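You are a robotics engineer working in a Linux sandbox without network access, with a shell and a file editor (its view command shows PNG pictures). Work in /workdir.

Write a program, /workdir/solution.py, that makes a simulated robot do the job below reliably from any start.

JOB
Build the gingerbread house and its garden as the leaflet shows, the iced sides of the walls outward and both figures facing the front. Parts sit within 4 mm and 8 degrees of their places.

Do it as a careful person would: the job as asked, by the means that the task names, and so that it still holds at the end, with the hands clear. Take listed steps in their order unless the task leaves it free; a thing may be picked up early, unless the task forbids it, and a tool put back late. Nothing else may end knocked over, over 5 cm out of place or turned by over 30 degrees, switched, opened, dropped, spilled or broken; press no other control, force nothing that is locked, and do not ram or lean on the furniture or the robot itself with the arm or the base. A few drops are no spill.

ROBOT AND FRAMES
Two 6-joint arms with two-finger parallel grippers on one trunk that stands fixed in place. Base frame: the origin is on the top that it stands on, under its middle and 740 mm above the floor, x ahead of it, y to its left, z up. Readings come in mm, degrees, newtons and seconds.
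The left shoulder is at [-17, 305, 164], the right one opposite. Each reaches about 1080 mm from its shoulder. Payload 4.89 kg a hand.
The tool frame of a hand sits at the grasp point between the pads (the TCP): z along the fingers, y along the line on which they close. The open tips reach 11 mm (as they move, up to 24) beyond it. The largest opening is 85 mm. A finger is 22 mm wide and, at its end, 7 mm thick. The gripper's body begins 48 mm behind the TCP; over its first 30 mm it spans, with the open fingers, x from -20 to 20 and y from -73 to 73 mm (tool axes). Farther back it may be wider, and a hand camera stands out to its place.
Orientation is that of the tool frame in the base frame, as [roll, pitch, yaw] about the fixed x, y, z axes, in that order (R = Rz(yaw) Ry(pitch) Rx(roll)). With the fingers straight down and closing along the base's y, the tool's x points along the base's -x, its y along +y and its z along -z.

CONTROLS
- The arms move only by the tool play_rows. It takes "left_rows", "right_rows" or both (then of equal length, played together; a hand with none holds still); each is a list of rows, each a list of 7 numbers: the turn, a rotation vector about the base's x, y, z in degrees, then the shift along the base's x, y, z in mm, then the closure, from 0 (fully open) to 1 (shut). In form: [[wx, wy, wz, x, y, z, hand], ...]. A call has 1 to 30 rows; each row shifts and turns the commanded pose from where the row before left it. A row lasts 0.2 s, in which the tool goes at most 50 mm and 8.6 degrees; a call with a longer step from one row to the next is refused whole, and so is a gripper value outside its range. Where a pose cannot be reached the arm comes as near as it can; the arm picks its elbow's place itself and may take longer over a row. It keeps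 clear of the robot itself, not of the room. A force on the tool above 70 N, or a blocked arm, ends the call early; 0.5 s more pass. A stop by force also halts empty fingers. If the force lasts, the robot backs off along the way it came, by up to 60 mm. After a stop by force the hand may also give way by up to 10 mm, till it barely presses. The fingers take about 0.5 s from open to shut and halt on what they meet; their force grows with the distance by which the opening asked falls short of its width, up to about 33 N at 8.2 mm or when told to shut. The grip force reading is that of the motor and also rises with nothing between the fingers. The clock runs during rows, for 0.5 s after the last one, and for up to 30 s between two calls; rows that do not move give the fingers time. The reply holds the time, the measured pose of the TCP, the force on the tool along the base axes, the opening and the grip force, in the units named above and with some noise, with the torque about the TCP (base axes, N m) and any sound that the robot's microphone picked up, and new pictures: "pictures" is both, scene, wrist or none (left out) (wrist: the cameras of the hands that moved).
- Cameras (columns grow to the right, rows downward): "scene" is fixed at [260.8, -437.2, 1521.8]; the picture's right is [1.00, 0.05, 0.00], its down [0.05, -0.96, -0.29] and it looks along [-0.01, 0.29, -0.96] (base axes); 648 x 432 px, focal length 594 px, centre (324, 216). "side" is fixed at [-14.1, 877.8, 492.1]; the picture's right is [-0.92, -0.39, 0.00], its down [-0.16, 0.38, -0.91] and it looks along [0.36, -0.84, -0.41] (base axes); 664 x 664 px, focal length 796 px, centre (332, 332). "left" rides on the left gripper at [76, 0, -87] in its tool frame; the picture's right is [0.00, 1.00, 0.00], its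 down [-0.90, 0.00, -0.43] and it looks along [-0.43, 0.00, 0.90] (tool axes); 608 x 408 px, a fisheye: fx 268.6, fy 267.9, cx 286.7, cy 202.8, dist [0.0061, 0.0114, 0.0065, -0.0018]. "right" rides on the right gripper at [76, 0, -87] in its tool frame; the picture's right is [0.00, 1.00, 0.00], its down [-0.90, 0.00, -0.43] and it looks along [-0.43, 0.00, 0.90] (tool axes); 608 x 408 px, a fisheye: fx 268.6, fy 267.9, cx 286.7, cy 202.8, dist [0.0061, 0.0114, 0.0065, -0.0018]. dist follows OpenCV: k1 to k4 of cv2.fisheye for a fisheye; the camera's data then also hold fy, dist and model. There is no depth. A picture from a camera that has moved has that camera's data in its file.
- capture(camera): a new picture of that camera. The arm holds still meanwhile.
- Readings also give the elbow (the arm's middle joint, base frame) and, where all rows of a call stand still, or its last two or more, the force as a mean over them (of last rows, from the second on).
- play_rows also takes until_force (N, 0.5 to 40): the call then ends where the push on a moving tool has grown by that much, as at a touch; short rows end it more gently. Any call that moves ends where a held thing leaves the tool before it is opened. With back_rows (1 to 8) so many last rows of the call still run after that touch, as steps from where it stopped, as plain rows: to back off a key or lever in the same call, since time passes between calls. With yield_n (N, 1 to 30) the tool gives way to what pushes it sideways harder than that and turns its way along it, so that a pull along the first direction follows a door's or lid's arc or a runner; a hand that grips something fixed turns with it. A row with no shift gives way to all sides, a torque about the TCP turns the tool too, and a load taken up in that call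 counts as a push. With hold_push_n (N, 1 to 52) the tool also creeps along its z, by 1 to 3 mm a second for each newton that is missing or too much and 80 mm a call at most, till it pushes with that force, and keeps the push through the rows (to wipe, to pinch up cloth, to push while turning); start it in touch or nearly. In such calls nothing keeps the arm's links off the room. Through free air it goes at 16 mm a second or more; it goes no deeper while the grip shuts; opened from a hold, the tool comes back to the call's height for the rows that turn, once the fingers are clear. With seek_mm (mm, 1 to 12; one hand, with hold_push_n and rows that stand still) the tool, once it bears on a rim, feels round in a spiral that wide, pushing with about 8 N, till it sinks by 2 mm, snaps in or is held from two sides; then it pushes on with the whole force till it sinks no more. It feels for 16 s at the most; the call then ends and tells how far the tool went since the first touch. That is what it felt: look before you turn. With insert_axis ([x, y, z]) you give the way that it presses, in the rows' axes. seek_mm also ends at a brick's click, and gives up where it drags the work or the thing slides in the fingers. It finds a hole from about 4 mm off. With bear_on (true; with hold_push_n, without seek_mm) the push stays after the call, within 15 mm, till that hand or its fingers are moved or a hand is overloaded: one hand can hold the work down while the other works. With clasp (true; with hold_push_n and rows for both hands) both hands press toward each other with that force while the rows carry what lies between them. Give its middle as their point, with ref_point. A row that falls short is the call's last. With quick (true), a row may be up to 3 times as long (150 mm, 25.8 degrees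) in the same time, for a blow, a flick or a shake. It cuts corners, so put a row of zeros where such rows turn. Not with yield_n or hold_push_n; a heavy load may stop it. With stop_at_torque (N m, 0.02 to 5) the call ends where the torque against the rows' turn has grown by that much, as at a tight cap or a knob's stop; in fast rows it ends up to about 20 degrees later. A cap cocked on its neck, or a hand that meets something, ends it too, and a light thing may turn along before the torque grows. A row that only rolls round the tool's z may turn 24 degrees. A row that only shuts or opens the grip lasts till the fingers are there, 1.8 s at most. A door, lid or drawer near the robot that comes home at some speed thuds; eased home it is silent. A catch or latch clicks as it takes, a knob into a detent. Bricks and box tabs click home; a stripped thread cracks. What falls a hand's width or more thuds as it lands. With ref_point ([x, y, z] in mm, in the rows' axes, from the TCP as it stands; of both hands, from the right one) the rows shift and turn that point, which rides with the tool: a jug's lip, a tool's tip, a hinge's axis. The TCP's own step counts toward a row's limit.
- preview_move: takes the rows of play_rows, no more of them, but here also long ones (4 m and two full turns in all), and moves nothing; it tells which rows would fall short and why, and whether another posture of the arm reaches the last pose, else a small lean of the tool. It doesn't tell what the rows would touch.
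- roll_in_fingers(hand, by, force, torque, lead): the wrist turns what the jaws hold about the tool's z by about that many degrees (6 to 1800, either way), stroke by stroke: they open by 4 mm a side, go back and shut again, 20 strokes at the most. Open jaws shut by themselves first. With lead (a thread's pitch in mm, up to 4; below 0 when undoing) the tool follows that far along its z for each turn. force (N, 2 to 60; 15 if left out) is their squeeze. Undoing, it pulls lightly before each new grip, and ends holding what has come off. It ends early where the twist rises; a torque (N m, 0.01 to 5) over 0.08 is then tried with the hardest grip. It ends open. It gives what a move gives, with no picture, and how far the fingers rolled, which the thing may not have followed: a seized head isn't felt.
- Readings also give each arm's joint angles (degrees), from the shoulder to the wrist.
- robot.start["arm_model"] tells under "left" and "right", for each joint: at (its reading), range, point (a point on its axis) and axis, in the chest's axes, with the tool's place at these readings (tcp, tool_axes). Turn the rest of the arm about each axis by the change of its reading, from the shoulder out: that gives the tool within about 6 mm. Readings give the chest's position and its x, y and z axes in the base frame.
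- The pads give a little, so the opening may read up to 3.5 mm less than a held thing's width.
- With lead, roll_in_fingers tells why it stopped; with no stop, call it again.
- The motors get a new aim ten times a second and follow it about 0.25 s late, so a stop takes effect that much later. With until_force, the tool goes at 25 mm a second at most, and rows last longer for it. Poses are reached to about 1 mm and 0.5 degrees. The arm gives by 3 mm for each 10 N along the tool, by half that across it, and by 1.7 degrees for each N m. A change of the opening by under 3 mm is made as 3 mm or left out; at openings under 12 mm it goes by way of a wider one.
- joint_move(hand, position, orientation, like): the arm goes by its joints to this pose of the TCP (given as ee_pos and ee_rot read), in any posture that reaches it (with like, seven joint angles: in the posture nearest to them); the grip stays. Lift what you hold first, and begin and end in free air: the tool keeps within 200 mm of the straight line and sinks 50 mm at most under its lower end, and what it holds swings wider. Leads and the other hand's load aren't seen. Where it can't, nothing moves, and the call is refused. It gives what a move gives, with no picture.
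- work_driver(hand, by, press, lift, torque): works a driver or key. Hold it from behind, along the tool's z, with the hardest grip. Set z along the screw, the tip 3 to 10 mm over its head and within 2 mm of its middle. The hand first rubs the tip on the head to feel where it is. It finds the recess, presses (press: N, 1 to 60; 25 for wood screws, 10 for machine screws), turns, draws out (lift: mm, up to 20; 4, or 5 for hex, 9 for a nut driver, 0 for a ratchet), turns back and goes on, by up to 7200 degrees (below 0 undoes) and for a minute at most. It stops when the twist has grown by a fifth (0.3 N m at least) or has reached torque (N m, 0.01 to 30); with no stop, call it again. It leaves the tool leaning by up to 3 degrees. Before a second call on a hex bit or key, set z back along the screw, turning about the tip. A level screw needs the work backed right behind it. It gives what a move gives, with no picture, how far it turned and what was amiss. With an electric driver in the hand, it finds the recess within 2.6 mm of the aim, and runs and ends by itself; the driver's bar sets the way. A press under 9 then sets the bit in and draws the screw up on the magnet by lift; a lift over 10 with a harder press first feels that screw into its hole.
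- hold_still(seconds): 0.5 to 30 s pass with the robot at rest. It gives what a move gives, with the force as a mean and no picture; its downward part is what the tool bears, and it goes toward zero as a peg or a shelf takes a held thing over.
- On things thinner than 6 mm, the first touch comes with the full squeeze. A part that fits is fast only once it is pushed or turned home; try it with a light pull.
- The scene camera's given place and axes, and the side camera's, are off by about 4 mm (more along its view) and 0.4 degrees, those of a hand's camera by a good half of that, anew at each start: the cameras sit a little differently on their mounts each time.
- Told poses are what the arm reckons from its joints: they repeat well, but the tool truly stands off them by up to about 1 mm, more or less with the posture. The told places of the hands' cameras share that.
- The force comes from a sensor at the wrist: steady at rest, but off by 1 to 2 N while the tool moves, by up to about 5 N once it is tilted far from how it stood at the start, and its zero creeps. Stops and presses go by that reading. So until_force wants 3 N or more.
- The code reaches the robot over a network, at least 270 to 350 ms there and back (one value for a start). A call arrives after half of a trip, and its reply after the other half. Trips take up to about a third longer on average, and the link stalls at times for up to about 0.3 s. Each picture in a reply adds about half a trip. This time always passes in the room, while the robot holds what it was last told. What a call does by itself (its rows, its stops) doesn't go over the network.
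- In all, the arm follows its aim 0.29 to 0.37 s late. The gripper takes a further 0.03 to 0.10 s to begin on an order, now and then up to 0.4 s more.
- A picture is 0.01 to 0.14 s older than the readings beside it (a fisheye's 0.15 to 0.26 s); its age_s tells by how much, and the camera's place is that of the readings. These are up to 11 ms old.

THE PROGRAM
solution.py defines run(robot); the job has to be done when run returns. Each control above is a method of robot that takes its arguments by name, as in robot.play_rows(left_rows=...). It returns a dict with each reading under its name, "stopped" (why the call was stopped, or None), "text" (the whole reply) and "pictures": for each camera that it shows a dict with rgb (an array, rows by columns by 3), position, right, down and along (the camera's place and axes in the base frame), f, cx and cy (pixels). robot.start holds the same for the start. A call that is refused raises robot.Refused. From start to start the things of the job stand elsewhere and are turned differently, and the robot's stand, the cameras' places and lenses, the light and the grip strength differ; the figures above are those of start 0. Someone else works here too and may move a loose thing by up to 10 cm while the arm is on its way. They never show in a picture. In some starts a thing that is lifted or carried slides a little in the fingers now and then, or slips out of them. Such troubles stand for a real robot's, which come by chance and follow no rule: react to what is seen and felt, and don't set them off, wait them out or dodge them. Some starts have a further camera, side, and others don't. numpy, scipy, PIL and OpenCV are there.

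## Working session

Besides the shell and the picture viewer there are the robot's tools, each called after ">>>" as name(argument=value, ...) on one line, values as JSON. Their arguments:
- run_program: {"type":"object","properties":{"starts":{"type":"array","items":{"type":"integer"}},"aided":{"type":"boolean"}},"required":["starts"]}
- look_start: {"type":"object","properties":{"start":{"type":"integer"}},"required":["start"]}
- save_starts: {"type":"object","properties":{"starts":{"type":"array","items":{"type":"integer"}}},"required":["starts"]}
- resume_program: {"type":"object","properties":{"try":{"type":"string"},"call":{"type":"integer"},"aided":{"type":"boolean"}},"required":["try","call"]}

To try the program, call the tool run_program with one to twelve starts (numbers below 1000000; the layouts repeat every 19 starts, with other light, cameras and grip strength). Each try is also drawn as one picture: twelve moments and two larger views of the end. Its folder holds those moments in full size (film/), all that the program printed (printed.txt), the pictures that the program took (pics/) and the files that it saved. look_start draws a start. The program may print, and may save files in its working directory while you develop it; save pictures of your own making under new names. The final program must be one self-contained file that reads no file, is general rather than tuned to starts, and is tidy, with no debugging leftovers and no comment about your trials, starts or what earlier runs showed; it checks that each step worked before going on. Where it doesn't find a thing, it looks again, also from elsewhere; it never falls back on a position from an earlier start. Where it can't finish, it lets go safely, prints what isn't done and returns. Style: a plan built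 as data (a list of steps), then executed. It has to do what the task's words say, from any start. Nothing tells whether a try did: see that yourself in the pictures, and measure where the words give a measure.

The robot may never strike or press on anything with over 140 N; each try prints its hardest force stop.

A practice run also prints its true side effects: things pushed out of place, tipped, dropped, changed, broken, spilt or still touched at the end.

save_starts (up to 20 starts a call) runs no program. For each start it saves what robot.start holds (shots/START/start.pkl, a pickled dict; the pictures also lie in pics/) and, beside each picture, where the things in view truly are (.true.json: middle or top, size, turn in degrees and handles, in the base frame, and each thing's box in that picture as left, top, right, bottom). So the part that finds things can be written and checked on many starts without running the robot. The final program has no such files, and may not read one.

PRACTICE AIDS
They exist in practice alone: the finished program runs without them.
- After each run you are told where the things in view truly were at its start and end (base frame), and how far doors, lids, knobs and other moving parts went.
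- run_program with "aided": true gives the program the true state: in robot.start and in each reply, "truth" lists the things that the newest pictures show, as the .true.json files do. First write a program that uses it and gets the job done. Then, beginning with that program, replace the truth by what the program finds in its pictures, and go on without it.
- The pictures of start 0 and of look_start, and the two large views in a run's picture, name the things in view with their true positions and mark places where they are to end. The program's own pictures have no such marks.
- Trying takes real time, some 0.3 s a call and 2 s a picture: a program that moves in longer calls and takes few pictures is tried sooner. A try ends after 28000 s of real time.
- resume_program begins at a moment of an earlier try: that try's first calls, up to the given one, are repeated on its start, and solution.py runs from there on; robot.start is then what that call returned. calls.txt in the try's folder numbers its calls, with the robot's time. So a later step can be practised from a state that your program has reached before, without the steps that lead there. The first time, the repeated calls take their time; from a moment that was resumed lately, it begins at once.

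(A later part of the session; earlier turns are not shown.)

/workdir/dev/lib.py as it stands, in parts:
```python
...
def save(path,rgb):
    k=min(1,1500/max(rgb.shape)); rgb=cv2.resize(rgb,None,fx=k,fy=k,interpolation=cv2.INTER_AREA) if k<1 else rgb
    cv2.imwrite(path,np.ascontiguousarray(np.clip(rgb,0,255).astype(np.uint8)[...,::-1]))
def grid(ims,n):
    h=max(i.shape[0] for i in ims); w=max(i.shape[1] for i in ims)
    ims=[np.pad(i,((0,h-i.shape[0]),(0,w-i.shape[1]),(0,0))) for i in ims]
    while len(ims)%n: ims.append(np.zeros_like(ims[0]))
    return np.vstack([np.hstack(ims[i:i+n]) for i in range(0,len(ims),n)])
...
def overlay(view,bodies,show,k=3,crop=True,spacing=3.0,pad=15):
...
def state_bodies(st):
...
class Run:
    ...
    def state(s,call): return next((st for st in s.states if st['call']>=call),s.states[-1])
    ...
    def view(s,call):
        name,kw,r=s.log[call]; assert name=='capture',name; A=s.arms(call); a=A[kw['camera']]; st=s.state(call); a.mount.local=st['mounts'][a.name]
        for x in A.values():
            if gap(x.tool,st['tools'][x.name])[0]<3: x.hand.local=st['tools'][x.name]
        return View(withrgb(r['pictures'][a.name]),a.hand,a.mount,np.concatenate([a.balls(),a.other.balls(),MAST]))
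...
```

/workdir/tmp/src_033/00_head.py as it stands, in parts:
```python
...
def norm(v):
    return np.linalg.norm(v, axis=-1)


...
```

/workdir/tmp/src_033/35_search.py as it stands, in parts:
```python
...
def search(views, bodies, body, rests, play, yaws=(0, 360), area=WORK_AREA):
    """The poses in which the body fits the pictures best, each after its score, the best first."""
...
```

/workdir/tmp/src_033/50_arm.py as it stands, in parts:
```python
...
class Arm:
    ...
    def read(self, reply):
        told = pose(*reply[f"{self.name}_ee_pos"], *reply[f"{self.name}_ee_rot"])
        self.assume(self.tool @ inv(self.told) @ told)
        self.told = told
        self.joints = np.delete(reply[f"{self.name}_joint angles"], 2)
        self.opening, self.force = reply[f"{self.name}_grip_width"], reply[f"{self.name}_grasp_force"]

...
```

```bash
cd /workdir; export OMP_NUM_THREADS=1; awk '/STEP orange lollipop 0/{f=1} /STEP purple lollipop 0/{f=0} f' runs/033_start93/log.txt | grep -v "^\[[0-9 pt]*\]        \(board\|tray\|leaflet\)" | cut -c1-200 | head -90
```

```text
[400 p162 t1018] STEP orange lollipop 0
[404 p164 t1031]    fit 2 tray 0.77/496 [-0.2 -0.4 -0.1  0.   0.  -0. ]; orange lollipop 0.85/160 [-0.1  0.6 -0.   0.2  0.  -0. ] cpu 0.2
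[404 p164 t1031]   inspected orange lollipop [ 146.3  526.2   11.3   79.9   -0.1 -156.5] -> [ 146.5  527.    11.8   77.8   -0.2 -156.9] cpu 3
[404 p164 t1031]   chose orange lollipop [275.2 259.1  59.5   0.1   0.1 -91.9] cost 6.5 cpu 2
[404 p164 t1031]   pick left orange lollipop [ 146.5  527.    11.8   77.8   -0.2 -156.9] grip 1 tilt 60 tool in part [ -1.8  11.5  16.  171.7  17.5  85.6]
[408 p165 t1047]    fit 1 tray 0.84/539 [ 1.   0.5 -0.  -0.   0.  -0.2]; orange lollipop 0.53/47 [ 0.4  0.1 -0.2 -0.1 -0.   0. ] cpu 0.1
[410 p166 t1050]    fit 2 tray 0.84/1152 [-0.2  0.2 -0.  -0.   0.   0.1]; orange lollipop 0.42/98 [ 0.5  0.   0.1 -2.3  0.2  0. ] cpu 0.2
[410 p166 t1050] SETBACK the orange lollipop is not where it was
[426 p170 t1092] survey lost [] cpu 4
[426 p170 t1092]        orange lollipop [ 146.3  526.6   11.9   77.7   -0.2 -156.9]
[426 p170 t1092]        purple lollipop [ 299.2 -207.3   57.4   -0.9    3.1  144. ]
[426 p170 t1092] STEP orange lollipop 1
[430 p172 t1105]    fit 2 tray 0.74/476 [-0.3  0.5 -0.   0.  -0.   0.1]; orange lollipop 0.81/160 [-0.   0.2  0.   0.  -0.  -0. ] cpu 0.2
[430 p172 t1105]   inspected orange lollipop [ 146.3  526.6   11.9   77.7   -0.2 -156.9] -> [ 146.5  527.2   11.3   78.3   -0.  -156.4] cpu 3
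[430 p172 t1105]   chose orange lollipop [275.3 258.8  59.5   0.1   0.1 -91.9] cost 6.7 cpu 2
[430 p172 t1105]   pick left orange lollipop [ 146.5  527.2   11.3   78.3   -0.  -156.4] grip 1 tilt 60 tool in part [ -2.   11.7  15.9 171.2  18.   85.5]
[433 p173 t1119]    fit 1 tray 0.86/525 [ 0.8  0.3 -0.  -0.   0.  -0.2]; orange lollipop 0.49/48 [ 0.9  0.5 -0.   0.1  0.7  0. ] cpu 0.1
[433 p173 t1119] SETBACK the orange lollipop is not where it was
[449 p177 t1163] survey lost [] cpu 4
[449 p177 t1163]        orange lollipop [ 146.5  527.2   11.3   78.3   -0.  -156.4]
[449 p177 t1163]        purple lollipop [ 299.2 -207.3   57.4   -0.9    3.1  144. ]
[449 p177 t1163] STEP orange lollipop 2
[453 p179 t1175]    fit 2 tray 0.76/496 [-0.6  0.5 -0.   0.  -0.   0.1]; orange lollipop 0.80/161 [ 0.   0.2 -0.   0.1  0.1 -0. ] cpu 0.2
[453 p179 t1175]   inspected orange lollipop [ 146.5  527.2   11.3   78.3   -0.  -156.4] -> [ 146.5  527.2   11.    78.7   -0.1 -156.5] cpu 3
[453 p179 t1175]   chose orange lollipop [275.4 258.7  59.5   0.1   0.1 -91.8] cost 7.4 cpu 2
[453 p179 t1175]   pick left orange lollipop [ 146.5  527.2   11.    78.7   -0.1 -156.5] grip 1 tilt 60 tool in part [ -2.   11.8  15.8 171.2  18.3  85.5]
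[456 p180 t1189]    fit 1 tray 0.85/514 [ 0.8  0.4  0.   0.   0.  -0.2]; orange lollipop 0.54/48 [ 0.4  0.5 -0.4 -0.1 -0.4  0. ] cpu 0.1
[458 p181 t1192]    fit 2 tray 0.83/1108 [ 0.  -0.1 -0.   0.   0.   0. ]; orange lollipop 0.48/96 [ 0.1  0.1 -0.1 -2.9 -0.2  0. ] cpu 0.2
[458 p181 t1192] SETBACK the orange lollipop is not where it was
[474 p185 t1236] survey lost [] cpu 4
[474 p185 t1236]        orange lollipop [ 146.4  526.6   11.4   78.6   -0.1 -156.9]
[474 p185 t1236]        purple lollipop [ 299.2 -207.3   57.4   -0.9    3.1  144. ]
[474 p185 t1236] STEP orange lollipop 3
[478 p187 t1249]    fit 2 tray 0.75/487 [-0.4  0.6 -0.   0.  -0.   0. ]; orange lollipop 0.80/161 [ 0.2 -0.1  0.   0.3  0.3  0. ] cpu 0.2
[478 p187 t1249]   inspected orange lollipop [ 146.4  526.6   11.4   78.6   -0.1 -156.9] -> [ 146.5  527.2   11.1   78.4   -0.  -156.5] cpu 3
[478 p187 t1249]   chose orange lollipop [275.2 258.8  59.6   0.1   0.2 -91.8] cost 7.1 cpu 2
[478 p187 t1249]   pick left orange lollipop [ 146.5  527.2   11.1   78.4   -0.  -156.5] grip 1 tilt 60 tool in part [ -2.   11.7  15.9 171.3  18.   85.5]
[481 p188 t1263]    fit 1 tray 0.86/496 [ 0.8  0.1 -0.  -0.   0.  -0.2]; orange lollipop 0.54/47 [ 0.9  0.2 -0.1 -0.1  0.   0. ] cpu 0.1
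[483 p189 t1266]    fit 2 tray 0.84/1082 [-0.1  0.  -0.  -0.   0.   0. ]; orange lollipop 0.42/98 [ 0.1  0.  -0.6 -2.5 -0.  -0. ] cpu 0.2
[483 p189 t1266] SETBACK the orange lollipop is not where it was
[499 p193 t1310] survey lost [] cpu 4
[499 p193 t1310]        orange lollipop [ 145.7  526.7   11.3   78.3   -0.  -156.5]
[499 p193 t1310]        purple lollipop [ 299.2 -207.3   57.4   -0.9    3.1  144. ]
[499 p193 t1310] STEP orange lollipop 4
[503 p195 t1322]    fit 2 tray 0.74/476 [-0.2  0.6 -0.  -0.  -0.   0.1]; orange lollipop 0.80/161 [ 0.1 -0.   0.   0.1  0.2 -0. ] cpu 0.2
[503 p195 t1322]   inspected orange lollipop [ 145.7  526.7   11.3   78.3   -0.  -156.5] -> [ 146.1  527.2   10.9   78.5    0.  -156.1] cpu 3
[503 p195 t1322]   chose orange lollipop [275.1 258.7  59.6   0.1   0.2 -91.9] cost 7.7 cpu 2
[503 p195 t1322]   pick left orange lollipop [ 146.1  527.2   10.9   78.5    0.  -156.1] grip 1 tilt 60 tool in part [ -2.1  11.7  15.8 170.9  18.2  85.4]
[506 p196 t1336]    fit 1 tray 0.87/486 [ 0.6  0.1  0.  -0.   0.  -0.1]; orange lollipop 0.40/47 [ 0.1  0.6 -0.6  0.  -0.3  0. ] cpu 0.1
[506 p196 t1336] SETBACK the orange lollipop is not where it was
[522 p200 t1380] survey lost [] cpu 4
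[522 p200 t1380]        orange lollipop [ 146.1  527.2   10.9   78.5    0.  -156.1]
[522 p200 t1380]        purple lollipop [ 299.2 -207.3   57.4   -0.9    3.1  144. ]
[522 p200 t1380] STEP orange lollipop 5
[526 p202 t1392]    fit 2 tray 0.76/479 [-0.5  0.8 -0.   0.  -0.   0.1]; orange lollipop 0.81/170 [-0.1  0.2  0.1  0.  -0.   0. ] cpu 0.2
[526 p202 t1392]   inspected orange lollipop [ 146.1  527.2   10.9   78.5    0.  -156.1] -> [ 146.5  527.2   10.8   78.4    6.8 -157.8] cpu 3
[526 p202 t1392]   chose orange lollipop [275.1 258.7  59.7   0.1   0.2 -91.9] cost 7.4 cpu 2
[526 p202 t1392]   pick left orange lollipop [ 146.5  527.2   10.8   78.4    6.8 -157.8] grip 1 tilt 60 tool in part [ -3.4  11.4  15.8 171.2  18.2  92.5]
[529 p203 t1407]    fit 1 tray 0.86/485 [ 0.8  0.1 -0.  -0.   0.  -0.2]; orange lollipop 0.56/42 [ 0.4  0.5 -0.6  0.   0.1  0. ] cpu 0.1
[531 p204 t1410]    fit 2 tray 0.85/1038 [ 0.1 -0.   0.  -0.   0.  -0. ]; orange lollipop 0.42/95 [ 0.1 -0.  -0.1 -3.8 -0.6  0. ] cpu 0.2
[531 p204 t1410] SETBACK the orange lollipop is not where it was
[547 p208 t1454] survey lost [] cpu 4
[547 p208 t1454]        orange lollipop [ 146.3  526.4   11.2   78.4    6.8 -157.7]
[547 p208 t1454]        purple lollipop [ 299.2 -207.3   57.4   -0.9    3.1  144. ]
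[547 p208 t1454] STEP orange lollipop 6
[551 p210 t1466]    fit 2 tray 0.76/484 [-0.2  0.5 -0.   0.  -0.   0.1]; orange lollipop 0.81/170 [ 0.   0.1  0.1  0.2  0.3 -0. ] cpu 0.2
[551 p210 t1466]   inspected orange lollipop [ 146.3  526.4   11.2   78.4    6.8 -157.7] -> [ 146.6  526.9   11.    77.9    6.7 -158. ] cpu 3
[551 p210 t1466]   chose orange lollipop [275.3 258.7  59.6   0.1   0.2 -91.9] cost 7.3 cpu 2
[551 p210 t1466]   pick left orange lollipop [ 146.6  526.9   11.    77.9    6.7 -158. ] grip 1 tilt 50 tool in part [ -5.9  13.7  13.  154.7  24.7  80.6]
[554 p211 t1480]    fit 1 tray 0.86/533 [ 0.3 -0.2 -0.  -0.   0.  -0.1]; orange lollipop 0.47/54 [ 0.8  0.6 -0.1 -0.4  1.   0. ] cpu 0.1
[554 p211 t1480] SETBACK the orange lollipop is not where it was
[570 p215 t1524] survey lost [] cpu 4
[570 p215 t1524]        orange lollipop [ 146.6  526.9   11.    77.9    6.7 -158. ]
[570 p215 t1524]        purple lollipop [ 299.2 -207.3   57.4   -0.9    3.1  144. ]
[570 p215 t1524] STEP orange lollipop 7
[574 p217 t1537]    fit 2 tray 0.75/481 [-0.4  0.4  0.  -0.  -0.   0.1]; orange lollipop 0.81/169 [ 0.3 -0.2  0.1  0.   0.1 -0. ] cpu 0.2
[574 p217 t1537]   inspected orange lollipop [ 146.6  526.9   11.    77.9    6.7 -158. ] -> [ 146.1  526.9   10.6   78.4    6.8 -157.7] cpu 3
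[574 p217 t1537]   chose orange lollipop [275.4 258.6  59.6   0.1   0.2 -91.9] cost 7.7 cpu 2
[574 p217 t1537]   pick left orange lollipop [ 146.1  526.9   10.6   78.4    6.8 -157.7] grip 1 tilt 60 tool in part [ -6.8  11.2  14.9 155.8  16.   84.9]
[577 p218 t1550]    fit 1 tray 0.87/505 [ 0.3 -0.1 -0.  -0.   0.  -0.1]; orange lollipop 0.60/48 [-0.   0.7 -0.3 -0.2  0.1 -0. ] cpu 0.1
[579 p219 t1553]    fit 2 tray 0.85/1078 [-0.1  0.2  0.  -0.   0.   0. ]; orange lollipop 0.51/110 [-0.1  0.3  0.4 -2.4 -0.8  0. ] cpu 0.2
[581 p219 t1559]    felt [-2.7, 1.6, -3.6]
[582 p219 t1561]    grip 20.0 -> 21.2 2.5
[589 p222 t1580]    fit 3 board 0.86/1720 [-0.1 -0.3 -0.   0.  -0.   0. ]; tray 0.81/1347 [-0.9 -0.4  0.   0.  -0.  -0. ]; forked tree half 0.75/241 ; pointed tree half 0.68/326 ; gingerbread man 0.76
[589 p222 t1580]     lead 2.1
[589 p222 t1580]     lead 2.6
[589 p222 t1580]    held doubt [stem] True 3 turned 1.9 w 21.2 2.7 on board [-109.4  -32.6  101.4    2.     0.5  169.4] cpu 2.4
[590 p222 t1586]    felt [-0.2, -0.5, -0.3]
[592 p224 t1586]    fit 2 board 0.83/1325 [-0. -0. -0. -0. -0.  0.]; tray 0.78/827 [ 0.   0.1  0.   0.  -0.  -0. ]; forked tree half 0.77/99 ; pointed tree half 0.58/138 ; gingerbread man 0.73/235 ; g
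[592 p224 t1586]    held  [ 0.1 -0.   0.   0.  -0.  -0. ] w 21.2 1.9 on board [-107.8  -34.    79.6   -0.4   -0.3  165.1] cpu 1.6
```

```bash
cd /workdir; cat src/60_scene.py; cat dev/z.py
```

```text
# ----------------------------------------------------------------------------
# The scene: what stands where, and how it is found
# ----------------------------------------------------------------------------

HAND_SLOP = (0.35, 0.35, 0.35, 0.08, 0.08, 0.08)
MOUNT_PLAY = (3, 3, 3, 0.2, 0.2, 0.2)
LEVEL_PLAY = (10, 10, 0, 0, 0, 5)
NUDGE = (1.5, 1.5, 0.1, 0.03, 0.03, 0.6)
SURVEY_HEIGHT = 480.0
SURVEY_SPOTS = [(280, 430, 0), (280, -230, 0), (380, 0, 180), (380, 190, 180)]


def ray_from(azimuth, elevation):
    return -pose(pitch=-elevation, yaw=azimuth)[:3, 0]


SIGHT_RAYS = np.array([ray_from(a, e) for e in (22, 33, 45, 58, 72) for a in range(0, 360, 15)])
VANTAGES = np.array(list(itertools.product(range(len(SIGHT_RAYS)), (190, 225, 270, 320), range(0, 360, 45), (14, 24))))
VANTAGE_TOOLS = np.array([facing(np.zeros(3), SIGHT_RAYS[index], *rest) for index, *rest in VANTAGES])


def part_of(kind, local=np.eye(4), parent=None):
    return Body(kind.name, kind.shape, local, parent, kind)


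def resting_poses(kind):
    return [raised(rest, level) for rest in kind.rests for level in (0, TRAY_TOP, RAIL_TOP - 4)]


def leaning_poses(kind):
    turns = [pose(roll=tilt) @ pose(yaw=azimuth) for tilt in (20, 40, 60, 80) for azimuth in range(0, 360, 45)]
    return [raised(kind.shape.resting(turn @ rest), TRAY_TOP) for rest in kind.rests[:2] for turn in turns]


def loose_play(kind):
    """How far a part may be off a resting pose where it has fallen. A round part has no spin to speak of."""
    return np.sign(kind.play) * (5, 5, 5, 8, 8, 8)


class Scene:
    """The model of the table. `bodies` are the things whose places are known; `unsure` parts want a closer look."""

    def __init__(self, robot):
        self.robot, self.bodies, self.calibrated = robot, [], False
        self.arms = left, right = Arm(robot, "left", self.bodies), Arm(robot, "right", self.bodies)
        left.other, right.other = right, left
        self.random = np.random.default_rng(0)
        self.board = Body("board", board_shape())
        self.leaflet = Body("leaflet", leaflet_shape())
        self.trays = {side: Body("tray", tray_shape(side)) for side in (-1, 1)}
        self.parts, self.unsure = [], set()
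        for side, tray in self.trays.items():
            racked = {"gable": GABLE, "wall": WALL, "forked": FORKED, "pointed": POINTED, "fence": FENCE,
                      "figure": SNOWMAN if side > 0 else MAN}
            for name, (x, y, _) in RACKS.items():
                self.parts.append(part_of(racked[name], pose(side * x, y, TRAY_TOP), tray))
        self.parts += map(part_of, (ROOF, ROOF, STICK, ORANGE_LOLLIPOP, PURPLE_LOLLIPOP))

    def measure(self, views, play, also=(), reaches=(7, 4, 2.5, 1.5)):
        """Fits the frames in `play`, and the hands with them; the bodies in `also` are matched, too."""
        hands = {frame: HAND_SLOP for frame in [*(view.hand for view in views), *(arm.hand for arm in self.arms)]}
        return fit(views, self.bodies, [body for body in [*play, *also] if body.shape], {**hands, **play}, reaches)

    def ground_near(self, part):
        grounds = self.board, *self.trays.values()
        return {ground: NUDGE for ground in grounds if norm((ground.world - part.world)[:2, 3]) < 220}

    def overview(self, spread):
        """Pictures of the whole table from above, taken by the hands that are empty."""
        views = []
        for x, y, roll in SURVEY_SPOTS:
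            target = self.random.normal([x, y, 0], [spread, spread, 0])
            goal = facing(target, unit(self.random.normal(-UP, spread / 300)), SURVEY_HEIGHT - spread, roll)
            for arm in sorted(self.arms, key=lambda arm: arm.side * (100 - y)):
                joints, displace = joints_at(arm.side, goal, JOINT_RESERVE), spread > 0 or not arm.other.load
                if not arm.load and arm.room(joints, WIDE_OPEN, alone=displace)[0] > 0:
                    with contextlib.suppress(Blocked):
                        arm.travel(goal)
                        arm.open_to(WIDE_OPEN)
                        views.append(arm.look())
                        arm.open_to(AJAR)
                        break
        return views

    def seek(self, views, body):
        """Searches the pictures for the body: first where such a thing is likeliest, then everywhere."""
        area, facing_robot = WORK_AREA.copy(), (-132, -47)
        if body is self.leaflet:
            area[0, 0] = 300
        elif body in self.trays.values():
            area[int(body is self.trays[1]), 1] = self.board.world[1, 3]
        rests, play = (resting_poses(body.kind), loose_play(body.kind)) if body.kind else ([pose()], LEVEL_PLAY)
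        likeliest = [] if body.kind or body is self.board else [(facing_robot, area)]
        for where in [*likeliest, ((0, 360), WORK_AREA)]:
            score, T = search(views, self.bodies, body, rests, play, *where)[0]
            if score > FOUND:
                body.put(T)
                return True
        return False

    def track_down(self, views, part):
        """Looks closely at the spots where the pictures hint at a lost part, till it is found."""
        last, apart, spots = part.world, part.shape.apart, []
        hints = search(views, self.bodies, part, resting_poses(part.kind), loose_play(part.kind))
        for _, T in sorted(hints, key=lambda hint: apart(hint[1], last) / 1000 - hint[0]):
            if len(spots) < 3 and all(apart(T, spot) > 70 for spot in spots):
                spots.append(T)
                part.put(T)
                self.bodies.append(part)
                self.unsure.add(part)
                with contextlib.suppress(Missing):
                    return self.inspect(part)
        part.put(last)

    def is_gone(self, views, part):
        """Whether the part is plainly missing from its place in these pictures, and in closer ones too."""
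        local = part.local
        match = fit(views, self.bodies, [part], {part: np.multiply(part.kind.play, 0.5)})[part]
        part.local = local
        if not match.absent:
            return False
        if close := self.close_views(part):
            match = self.measure(close, {**self.ground_near(part), part: part.kind.play})[part]
            part.local = local
        return match.absent

    def survey(self, views):
        """Brings all that isn't in a hand up to date from these pictures. Returns what is not found."""
        lost = []
        for body in (self.board, *self.trays.values(), self.leaflet):
            if body in self.bodies and not fit(views, self.bodies, [body], {body: np.multiply(NUDGE, 3)})[body].missing:
                continue
            newcomers = [] if body in self.bodies else family_of(body, self.parts)
            self.bodies += newcomers
            if not self.seek(views, body):
                lost.append(body)
                self.bodies[:] = [other for other in self.bodies if other not in newcomers]
                if body is self.board:
                    break
            elif body is self.board:
                mounts = {arm.mount: MOUNT_PLAY for arm in self.arms if arm.mount.local is CAMERA_MOUNT}
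                fit(views, self.bodies, [body], {body: np.multiply(NUDGE, 2), **mounts})
        held = [arm.load for arm in self.arms]
        for part in sorted(self.parts, key=lambda part: part in self.bodies) if not lost else ():
            if part in self.bodies:
                if part in held or not self.is_gone(views, part):
                    continue
                self.bodies.remove(part)
            if self.seek(views, part):
                self.bodies.append(part)
                self.unsure.add(part)
            else:
                lost.append(part)
        return lost

    def take_stock(self):
        """Looks the table over, from new places as long as something is not found. Returns the last pictures."""
        unknown = Body("unknown", Shape([block((260, 800), (-700, 700), (0, 275), ROOM)]), pose())
        earlier = []
        for spread in (0, 30, 50):
            self.bodies += [] if self.leaflet in self.bodies else [unknown]
            try:
                views = self.overview(spread)
            finally:
                self.bodies[:] = [body for body in self.bodies if body is not unknown]
            lost = self.survey(views) if views else [self.board]
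            if not lost:
                break
            earlier += views
        for body in lost:
            if not body.kind:
                raise Setback(f"the {body.name} is not to be found")
            self.track_down(earlier, body)
        return views

    def calibrate(self, views):
        """Finds how the cameras sit on the hands, from close pictures of the board."""
        corners = apply(self.board.world, list(itertools.product((-110, 0, 110), (-80, 0, 80), [RAIL_TOP + 2])))
        for arm in self.arms:
            arm.other.park(joints_at(arm.side, facing(corners.mean(0), -UP, 250, 0)))
            close = []
            for _ in range(3):
                close += self.watch(arm, corners, close)
            views = views + close
        for _ in range(2):
            things = {body: np.multiply(NUDGE, 2) for body in (self.board, *self.trays.values())}
            hands = {view.hand: HAND_SLOP for view in views}
            fit(views, self.bodies, things, {**things, **hands, **{arm.mount: MOUNT_PLAY for arm in self.arms}})
        self.calibrated = True

    def sight(self, points, views, blockers, subject):
        """How much each of the sight rays tells of the points, besides what the given pictures show."""
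        middle = points.mean(0)
        toward = unit(middle - 230 * SIGHT_RAYS[:, None] - points).reshape(-1, 3)
        origins = np.tile(points, (len(SIGHT_RAYS), 1)) + 5 * toward
        centres, radii = blockers[:, :3], blockers[:, 3]
        along = toward @ centres.T - (toward * origins).sum(1)[:, None]
        beside = (centres ** 2).sum(1) - 2 * origins @ centres.T + (origins ** 2).sum(1)[:, None] - along ** 2
        clear = ~((along > 0) & (along < 200) & (beside < radii ** 2)).any(1)
        for body in self.bodies:
            if body is not subject:
                clear &= body.shape.cast(apply(inv(body.world), origins), toward @ body.world[:3, :3])[0] > 230
        taken = [unit(middle - view.camera[:3, 3]) for view in views]
        worth = []
        for ray, seen in zip(SIGHT_RAYS, clear.reshape(len(SIGHT_RAYS), -1)):
            offsets = np.cross(points - middle, ray) * seen[:, None]
            spread = np.linalg.svd(offsets, compute_uv=False) @ [1, 2, 0] * math.sqrt(seen.mean())
            worth.append(spread * min([0.8, *(norm(np.cross(ray, other)) for other in taken)]))
        return np.array(worth) / (max(worth) + 1e-9)

    def watch(self, arm, points, views=(), busy=()):
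        """Looks at the points from a new side, clear of the poses that the other hand will be `busy` in.

        Returns a list with the picture, or an empty one if there is no place to look from."""
        tools = VANTAGE_TOOLS.copy()
        tools[:, :3, 3] += points.mean(0)
        joints = joints_at(arm.side, tools, JOINT_RESERVE)
        index, distance, _, _ = VANTAGES.T
        score = self.sight(points, views, arm.other.balls(), arm.other.load)[index] * (185 / distance) ** 0.7
        score *= (1 - np.abs(joints - arm.joints).max(1) / 1200) * np.interp(joints[:, 0], [50, 90], [1, 0.5])
        order = np.argsort(-score)[:np.count_nonzero(score > 0)]
        others = np.vstack([arm.other.joints, *(joints_at(arm.other.side, tool) for tool in busy)])
        others = others[~np.isnan(others[:, 0])]

        def free():
            for batch in np.array_split(order, len(order) // 80 + 1):
                batch = batch[arm.room_to_other(joints[batch], others) > TRAVEL_ROOM]
                yield from batch[arm.room(joints[batch]) > TRAVEL_ROOM + 6][:2]

        for choice in itertools.islice(free(), 6):
            if (way := arm.route(joints[choice])) is not None:
                arm.follow(way)
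                return [arm.look()]
        return []

    def close_views(self, part, earlier=()):
        """Up to two pictures of the part, from different sides and from others than the earlier ones."""
        views = []
        for arm in sorted(self.arms, key=lambda arm: -arm.side * part.world[1, 3]):
            for attempt in range(3):
                if len(views) < min(attempt + 1, 2) and not arm.load:
                    if attempt > len(views):
                        arm.other.park()
                    views += self.watch(arm, apply(part.world, part.shape.outline), [*earlier, *views])
        return views

    def inspect(self, part):
        """Finds from close pictures just how a loose part lies, and which face it shows."""
        views, world, parent = self.close_views(part), part.world, part.parent
        if not views:
            return
        middle, play, rests = pose(*part.shape.middle), loose_play(part.kind), resting_poses(part.kind)
        jolts = self.random.normal(0, play, (8, 6)) * np.linspace(0, 1.3, 8)[:, None]
        starts = [(world @ middle @ twisted(jolt) @ inv(middle), 0) for jolt in jolts]
        for count in (8, 24):
            starts += [(T, 4) for T in search_near(views, self.bodies, part, rests, play, count)]
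            starts += [(T @ pose(yaw=180), cost + 2) for T, cost in starts]
            if settle(views, self.bodies, part, part, starts, play).share > 0.65:
                break
            starts, rests = [(part.world, 0)], rests + leaning_poses(part.kind)
            views += self.close_views(part, views) if len(views) < 3 else []
        part.put(part.world, parent if part.shape.alike(part.world, world, 8, 12) else None)
        match = self.measure(views, {**self.ground_near(part), part: part.kind.play})[part]
        if not match.good or match.expected < 20 or is_double(part, self.bodies):
            self.bodies.remove(part)
            raise Missing(f"the {part.name} is not where it seemed to be")
        self.unsure.remove(part)


exec(open('/workdir/dev/lib.py').read())
# z.py RUN:name:call,call,... : zoomed crops round a part, no overlay
ims=[]
for arg in sys.argv[1:]:
    if '=' in arg: continue
    run,name,calls=arg.split(':'); R=Run(run); size=float(next((a[2:] for a in sys.argv if a.startswith('s=')),45))
    for part in calls.split(','):
      for c in range(int(part.split('-')[0]),int(part.split('-')[-1])+1):
        if R.log[c][0]!='capture': continue
        v=R.view(c); B=[b for b in state_bodies(R.state(c)) if name in b.name]
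        if not B: continue
        P=apply(B[0].world,B[0].shape.middle); p=v.project(P[None])[0]; s=268*size/norm(P-v.camera[:3,3]); k=300/(2*s)
        im=cv2.warpAffine(v.rgb.astype(np.float32),np.array([[k,0,150-k*p[0]],[0,k,150-k*p[1]]]),(300,300),flags=cv2.INTER_CUBIC); im=np.clip(im,0,255).astype(np.uint8)
        cv2.putText(im,f'{run[-3:]} {c}',(3,14),0,0.5,(255,0,0),1); ims.append(im)
save('/workdir/tmp/a.png',grid(ims,5))
```

```bash
cd /workdir; export OMP_NUM_THREADS=1; python - <<'E'
exec(open('/workdir/dev/lib.py').read())
R=Run('033_start93'); ims=[]
for c in (408,410,433,579):
    v=R.view(c); B=state_bodies(R.state(c)); sel=[b for b in B if 'orange' in b.name]
    ims.append(cv2.resize(overlay(v,B,sel,k=5,pad=25),(450,450)))
save('/workdir/tmp/a.png',grid(ims,4))
E
grep -n "class Match" -A45 src/30_vision.py; grep -n "^class Edges" -A125 src/30_vision.py
```

```text
202:class Match:
203-    """How many of a body's edge points were found in the pictures, and how many were expected."""
204-    found: float
205-    expected: float
206-
207-    @property
208-    def share(self):
209-        return self.found / (self.expected + 3)
210-
211-    @property
212-    def score(self):
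213-        return self.found - 0.3 * self.expected
214-
215-    @property
216-    def good(self):
217-        return self.share > 0.5
218-
219-    @property
220-    def missing(self):
221-        return self.expected > 15 and self.share < 0.4
222-
223-    @property
224-    def absent(self):
225-        return self.found < 0.4 * self.expected - 7
226-
227-
228-def fit(views, bodies, shown, play, reaches=(7, 4, 2.5, 1.5), spacing=4.0):
229-    """Moves the frames in `play` till the edges of the `shown` bodies lie on those of the pictures.
230-
231-    `play` gives for each frame how far it may be off in each of its own six directions. Returns a match
232-    for each shown body."""
233-    start = {link: link.local for link in play}
234-    column = {link: slice(6 * i, 6 * i + 6) for i, link in enumerate(play)}
235-    spread = np.maximum(np.concatenate([[], *play.values()]), 1e-4)
236-    groups = []
237-    for stage, reach in enumerate(reaches):
238-        if stage in (0, len(reaches) - 2):
239-            groups = [Edges(view, body, bodies, spacing) for view in views for body in shown]
240-        for edges in groups:
241-            edges.match(reach)
242-        slopes = [np.zeros((len(edges.points), len(spread))) for edges in groups]
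243-        for edges, J in zip(groups, slopes):
244-            for link, slope in edges.slopes():
245-                if link in play:
246-                    J[:, column[link]] += slope
247-        for scale in (0.6 * reach, 0.35 * reach, 0.25 * reach) if play else ():
106:class Edges:
107-    """Points on those edges of a body that should show in a view, each with its expected colour step."""
108-
109-    def __init__(self, view, body, bodies, spacing=4.0):
110-        self.view, self.body = view, body
111-        shape, T = body.shape, body.world
112-        eye = apply(inv(T), view.camera[:3, 3])
113-        facing = np.einsum("esk,ek->es", shape.sides, eye - shape.ends[:, 0]) > 0
114-        sharp = np.einsum("ek,ek->e", shape.sides[:, 0], shape.sides[:, 1]) < 0.9
115-        chosen = np.flatnonzero((facing[:, 0] != facing[:, 1]) | (facing.all(1) & sharp))
116-        ends = view.project(apply(T, shape.ends[chosen]))
117-        counts = np.floor(np.minimum(norm(ends[:, 1] - ends[:, 0]), 600) / spacing + 0.6).astype(int)
118-        self.edge = np.repeat(chosen, counts)
119-        self.fraction = np.concatenate([[], *((np.arange(n) + 0.5) / max(n, 1) for n in counts)])
120-        span = shape.ends[self.edge, 1] - shape.ends[self.edge, 0]
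121-        self.points, self.tangents = shape.ends[self.edge, 0] + self.fraction[:, None] * span, unit(span)
122-        self.keep(view.shows(self.locate()[0]))
123-
124-        _, depth, _ = view.draw(bodies, self.locate()[0])
125-        self.keep(depth > norm(self.points - eye) - 1.0)
126-        pixels, normals = self.locate()
127-        across = np.arange(-6, 7) * 0.5 + 0.25
128-        colour, _, hidden = view.draw(bodies, pixels[:, None] + across[:-1, None] * normals[:, None])
129-        steps = np.diff(colour @ OPPONENT, axis=1) / (colour.mean((1, 2))[:, None, None] + 25)
130-        own = norm(steps[:, 5])
131-        blur = np.exp(-0.5 * ((HALF_PIXELS[:, None] - HALF_PIXELS) / 0.7) ** 2)
132-        pattern = np.einsum("ij,njc->nic", blur / blur[5].sum(), steps) * WINDOW[:, None]
133-        strength = np.sqrt((pattern ** 2).sum((1, 2)))
134-        good = (own > 0.05) & (strength > 0.018) & ~hidden.any(1)
135-        self.keep(good)
136-        self.pattern, self.strength = (pattern / np.maximum(strength, 1e-9)[:, None, None])[good], strength[good]
137-        self.targets = self.normals = self.weights = None
138-
139-    def keep(self, mask):
140-        self.points, self.tangents = self.points[mask], self.tangents[mask]
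141-        self.edge, self.fraction = self.edge[mask], self.fraction[mask]
142-
143-    def locate(self):
144-        T = self.body.world
145-        pixels = self.view.project(apply(T, self.points))
146-        along = unit(self.view.project(apply(T, self.points + 0.2 * self.tangents)) - pixels)
147-        return pixels, along[:, ::-1] * [-1, 1]
148-
149-    def match(self, reach):
150-        """Looks across each edge, up to reach pixels, for the expected colour step."""
151-        pixels, normals = self.locate()
152-        self.targets, self.normals, self.weights = pixels, normals, np.zeros(len(pixels))
153-        if not len(pixels):
154-            return
155-        half = int(round(2 * reach)) + 1
156-        across = np.arange(-half - 6, half + 6) * 0.5 + 0.25
157-        line = pixels[:, None] + across[:, None] * normals[:, None]
158-        along = normals[:, None, ::-1] * [1, -1]
159-        colour = sum(self.view.colours(line + k * along) for k in (-1, 0, 1)) / 3
160-        slide = np.lib.stride_tricks.sliding_window_view
161-        steps = slide(np.diff(colour @ OPPONENT, axis=1), 11, axis=1) * WINDOW
162-        brightness = slide(colour.mean(2), 12, axis=1).mean(2) + 25
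163-        response = np.einsum("nsck,nkc->ns", steps, self.pattern)
164-        likeness = response / np.sqrt((steps ** 2).sum((2, 3)) + 1e-5 * brightness ** 2)
165-        contrast = np.minimum(response / brightness / self.strength[:, None], 1.0)
166-        offsets = np.arange(-half, half + 1) * 0.5
167-        peak = np.zeros(response.shape, bool)
168-        peak[:, 1:-1] = (response[:, 1:-1] >= response[:, :-2]) & (response[:, 1:-1] > response[:, 2:])
169-        quality = np.where(peak & (contrast > 0.2) & (likeness > 0.5), np.sqrt(np.abs(contrast)) * likeness ** 2, 0)
170-        best = np.clip((quality * np.exp(-0.5 * (offsets / reach) ** 2)).argmax(1), 1, 2 * half - 1)
171-        rows = np.arange(len(best))
172-        before, at, after = (response[rows, best + k] for k in (-1, 0, 1))
173-        fine = np.clip(0.5 * (before - after) / np.minimum(before - 2 * at + after, -1e-9), -0.5, 0.5)
174-        self.targets = pixels + (offsets[best] + 0.5 * fine)[:, None] * normals
175-        self.weights = quality[rows, best] * np.minimum(self.strength / 0.05, 1.0)
176-
177-    def misses(self):
178-        return ((self.locate()[0] - self.targets) * self.normals).sum(1)
179-
180-    def slopes(self):
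181-        """How the misses change with a twist of each frame that carries the body or the camera."""
182-        points = apply(self.body.world, self.points)
183-        here = self.view.project(points)
184-        gradient = np.stack([((self.view.project(points + 0.1 * axis) - here) * self.normals).sum(1) / 0.1
185-                             for axis in np.eye(3)], axis=1)
186-        links = [(link, link.world, 1) for link in self.body.chain()]
187-        links += [(self.view.hand, self.view.hand.local, -1), (self.view.mount, self.view.camera, -1)]
188-        result = []
189-        for link, frame, sign in links:
190-            g = sign * gradient @ frame[:3, :3]
191-            result.append((link, np.c_[g, np.radians(np.cross(apply(inv(frame), points), g))]))
192-        return result
193-
194-    def agreement(self):
195-        """The weight of the points that lie on a matching edge, and the weight to be expected."""
196-        worth = np.minimum(self.strength / 0.05, 1.0)
197-        found = worth * (self.weights > 0) * np.exp(-0.5 * (self.misses() / 0.9) ** 2)
198-        return found.sum(), worth.sum() * self.body.shape.clarity
199-
200-
201-@dataclass(frozen=True)
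202-class Match:
203-    """How many of a body's edge points were found in the pictures, and how many were expected."""
204-    found: float
205-    expected: float
206-
207-    @property
208-    def share(self):
209-        return self.found / (self.expected + 3)
210-
211-    @property
212-    def score(self):
213-        return self.found - 0.3 * self.expected
214-
215-    @property
216-    def good(self):
217-        return self.share > 0.5
218-
219-    @property
220-    def missing(self):
221-        return self.expected > 15 and self.share < 0.4
222-
223-    @property
224-    def absent(self):
225-        return self.found < 0.4 * self.expected - 7
226-
227-
228-def fit(views, bodies, shown, play, reaches=(7, 4, 2.5, 1.5), spacing=4.0):
229-    """Moves the frames in `play` till the edges of the `shown` bodies lie on those of the pictures.
230-
231-    `play` gives for each frame how far it may be off in each of its own six directions. Returns a match
```

View /workdir/tmp/a.png

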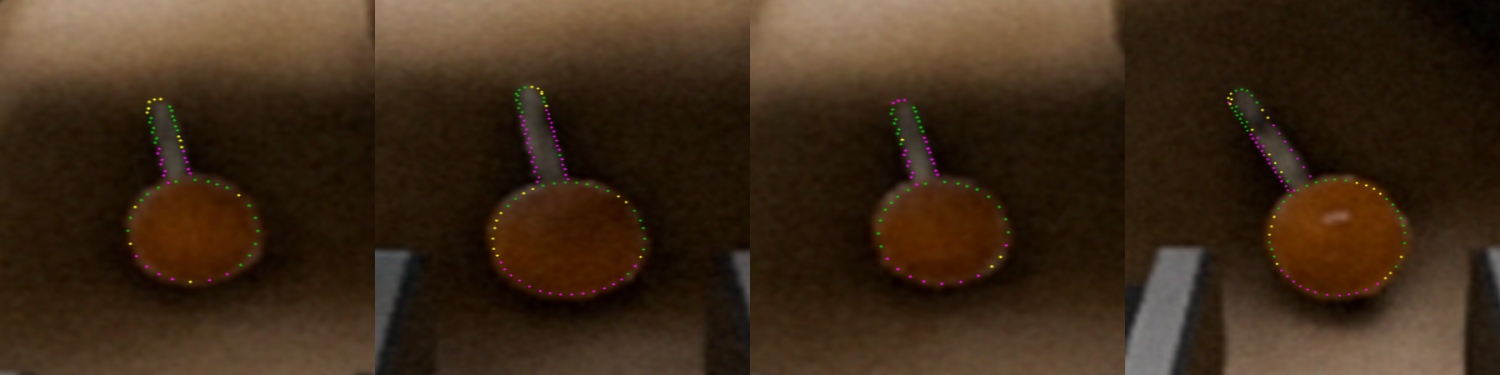

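```bash
cd /workdir; cat > dev/al.py <<'E'
import glob,re,numpy as np
for d in sorted(sum((glob.glob(f'/workdir/runs/{a}_*') for a in ('01[5-9]','02[0-8]','033')),[])):
    if not glob.glob(d+'/log.txt'): continue
    L=open(d+'/log.txt').read().splitlines()
    for i,l in enumerate(L):
        m=re.search(r'SETBACK the (.*) is not where it was',l)
        if not m or m[1] in('board','tray'): continue
        f=re.search(re.escape(m[1])+r' ([\d.]+/\d+) (\[.*?\])',L[i-1])
        p0=next((re.search(r'\[ *([-\d. ]+)\] grip',x) for x in L[i::-1] if ' pick ' in x),None)
        p1=next((re.search(r'\[ *([-\d. ]+)\] grip',x) for x in L[i:] if ' pick ' in x and m[1] in x),None)
        dd=np.linalg.norm(np.array(p0[1].split()[:3],float)-np.array(p1[1].split()[:3],float)).round(1) if p0 and p1 else None
        print(d[-11:],m[1],f and f[1],f and f[2],'moved',dd)
E
python dev/al.py
```

```text
015_start21 orange lollipop 0.12/16 [-0.1  0.7 -0.1 -0.1 -0.   0. ] moved 9.9
015_start21 orange lollipop 0.46/16 [-5.4 -1.   0.6 -0.2  0.   0. ] moved 6.9
015_start21 orange lollipop 0.46/22 [-0.9  0.7 -0.2 -0.6 -1.  -0. ] moved 0.4
015_start21 orange lollipop 0.48/18 [ 0.1  0.3 -0.1  0.2  0.1 -0. ] moved 0.3
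015_start21 orange lollipop 0.42/23 [-0.9  0.2 -0.1 -1.5 -1.8 -0. ] moved 0.4
015_start21 orange lollipop 0.49/23 [-0.7  0.4 -0.1 -2.5 -3.2  0. ] moved 0.3
015_start21 orange lollipop 0.46/16 [-0.2  0.8  0.1 -0.2  0.   0. ] moved 0.3
015_start21 orange lollipop 0.47/16 [-0.   0.6 -0.1 -0.1 -0.   0. ] moved 0.2
015_start21 orange lollipop 0.48/16 [-0.   0.8 -0.1  0.1  0.1 -0. ] moved 0.1
015_start21 orange lollipop 0.46/16 [-0.5  0.9  0.1 -0.1  0.   0. ] moved 0.4
015_start21 orange lollipop 0.47/59 [ 0.   0.  -0.4 -0.   0.1 -0. ] moved 0.2
015_start21 orange lollipop 0.48/23 [-0.9  0.5  0.   0.6  0.9 -0. ] moved 0.3
015_start21 orange lollipop 0.49/24 [-0.9  0.5 -0.1 -1.8 -1.6 -0. ] moved 0.5
015_start21 orange lollipop 0.45/23 [-0.6  0.4 -0.1 -2.1 -2.  -0. ] moved 0.4
015_start21 orange lollipop 0.49/16 [-0.4  0.8  0.2  0.4 -0.  -0. ] moved 0.4
015_start21 orange lollipop 0.47/16 [-0.1  0.7  0.1  0.2  0.2  0. ] moved 0.2
015_start21 orange lollipop 0.47/16 [-0.1  0.8  0.1  0.3  0.2  0. ] moved 0.4
015_start21 orange lollipop 0.47/16 [-0.1  0.8 -0.2 -0.2 -0.1  0. ] moved None
015_start30 orange lollipop 0.07/16 [-0.2  0.3 -0.   0.  -0.  -0. ] moved 8.3
015_start30 orange lollipop 0.41/17 [ 1.2 -2.4  0.1 -0.7 -0.4  0. ] moved 3.5
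015_start30 orange lollipop 0.23/16 [-0.3  3.4  0.6 -0.  -0.1 -0. ] moved 5.7
015_start30 orange lollipop 0.33/16 [ 0.  -0.7 -0.  -0.   0.  -0. ] moved 1.5
015_start30 orange lollipop 0.33/16 [-0.2 -2.5  0.2  0.1  0.1 -0. ] moved 0.3
015_start30 orange lollipop 0.29/23 [ 0.5 -0.2  0.2 -1.4  0.7 -0. ] moved 3.4
015_start30 orange lollipop 0.36/24 [-0.2 -0.5  0.   0.9 -2.5  0. ] moved 1.1
015_start30 orange lollipop 0.38/21 [ 0.9 -0.7 -0.4 -0.2 -0.9  0. ] moved 0.8
015_start30 orange lollipop 0.29/23 [1.2 0.6 0.5 1.3 0.4 0. ] moved 0.8
015_start30 orange lollipop 0.27/16 [ 0.3 -1.3  0.2  0.  -0.3  0. ] moved 1.3
015_start30 orange lollipop 0.07/18 [-0.   0.5  0.   1.   0.1  0. ] moved 12.3
015_start30 orange lollipop 0.30/16 [ 1.4  1.5  0.1 -0.1  0.1 -0. ] moved None
015_start33 orange lollipop 0.43/61 [ 0.5 -0.2 -0.3  0.9  2.5  0. ] moved 0.5
015_start33 orange lollipop 0.26/49 [ 0.1 -0.1 -0.5  0.1 -0.   0. ] moved 0.7
015_start35 orange lollipop 0.10/16 [ 2.   1.5  0.8 -0.   0.2 -0. ] moved 7.9
016_start21 orange lollipop 0.15/19 [ 0.1 -1.3 -0.4 -0.  -0.1 -0. ] moved 7.5
016_start21 orange lollipop 0.42/16 [-0.2 -1.1 -0.3 -0.2  0.2  0. ] moved 1.4
016_start21 orange lollipop 0.46/24 [ 0.6 -0.8 -0.9 -1.6  2.6 -0. ] moved 0.7
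016_start21 orange lollipop 0.48/26 [-0.  -0.7 -0.4 -1.5  1.7 -0. ] moved 0.3
016_start21 orange lollipop 0.47/25 [-0.2 -1.  -0.6 -1.7  1.7 -0. ] moved None
016_start26 orange lollipop 0.48/24 [ 0.2 -1.3  0.6  0.1  0.1 -0. ] moved 1.8
/016_start6 orange lollipop 0.49/16 [-0.2  0.   0.   0.1 -0.4 -0. ] moved 0.4
024_start59 roof panel 0.12/37 [ 0.9  0.5 -0.9 -0.2  0.6  0.1] moved 5.3
024_start59 roof panel 0.37/44 [-1.9 -2.4  0.5 -0.2  0.3  0.1] moved 7.0
024_start59 roof panel 0.43/63 [-0.8  0.5  0.3 -0.1 -0.   1.1] moved 2.4
024_start59 roof panel 0.32/48 [-0.4 -1.4 -0.1  0.   0.2  1.4] moved 1.3
024_start59 roof panel 0.27/38 [ 0.3 -1.1  0.1  0.1 -0.2 -0.5] moved 0.8
026_start51 gable 0.34/640 [-0.3 -0.1 -0.1 -0.1  0.   0.1] moved 92.3
33_start104 orange lollipop 0.41/146 [ 0.3  0.1  0.  -0.2 -0.   0. ] moved 32.2
033_start93 orange lollipop 0.42/98 [ 0.5  0.   0.1 -2.3  0.2  0. ] moved 0.5
033_start93 orange lollipop 0.49/48 [ 0.9  0.5 -0.   0.1  0.7  0. ] moved 0.3
033_start93 orange lollipop 0.48/96 [ 0.1  0.1 -0.1 -2.9 -0.2  0. ] moved 0.1
033_start93 orange lollipop 0.42/98 [ 0.1  0.  -0.6 -2.5 -0.  -0. ] moved 0.4
033_start93 orange lollipop 0.40/47 [ 0.1  0.6 -0.6  0.  -0.3  0. ] moved 0.4
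033_start93 orange lollipop 0.42/95 [ 0.1 -0.  -0.1 -3.8 -0.6  0. ] moved 0.4
033_start93 orange lollipop 0.47/54 [ 0.8  0.6 -0.1 -0.4  1.   0. ] moved 0.6
033_start96 roof panel 0.42/1916 [ 0.2 -0.  -0.  -0.  -0.   0. ] moved 51.0
```

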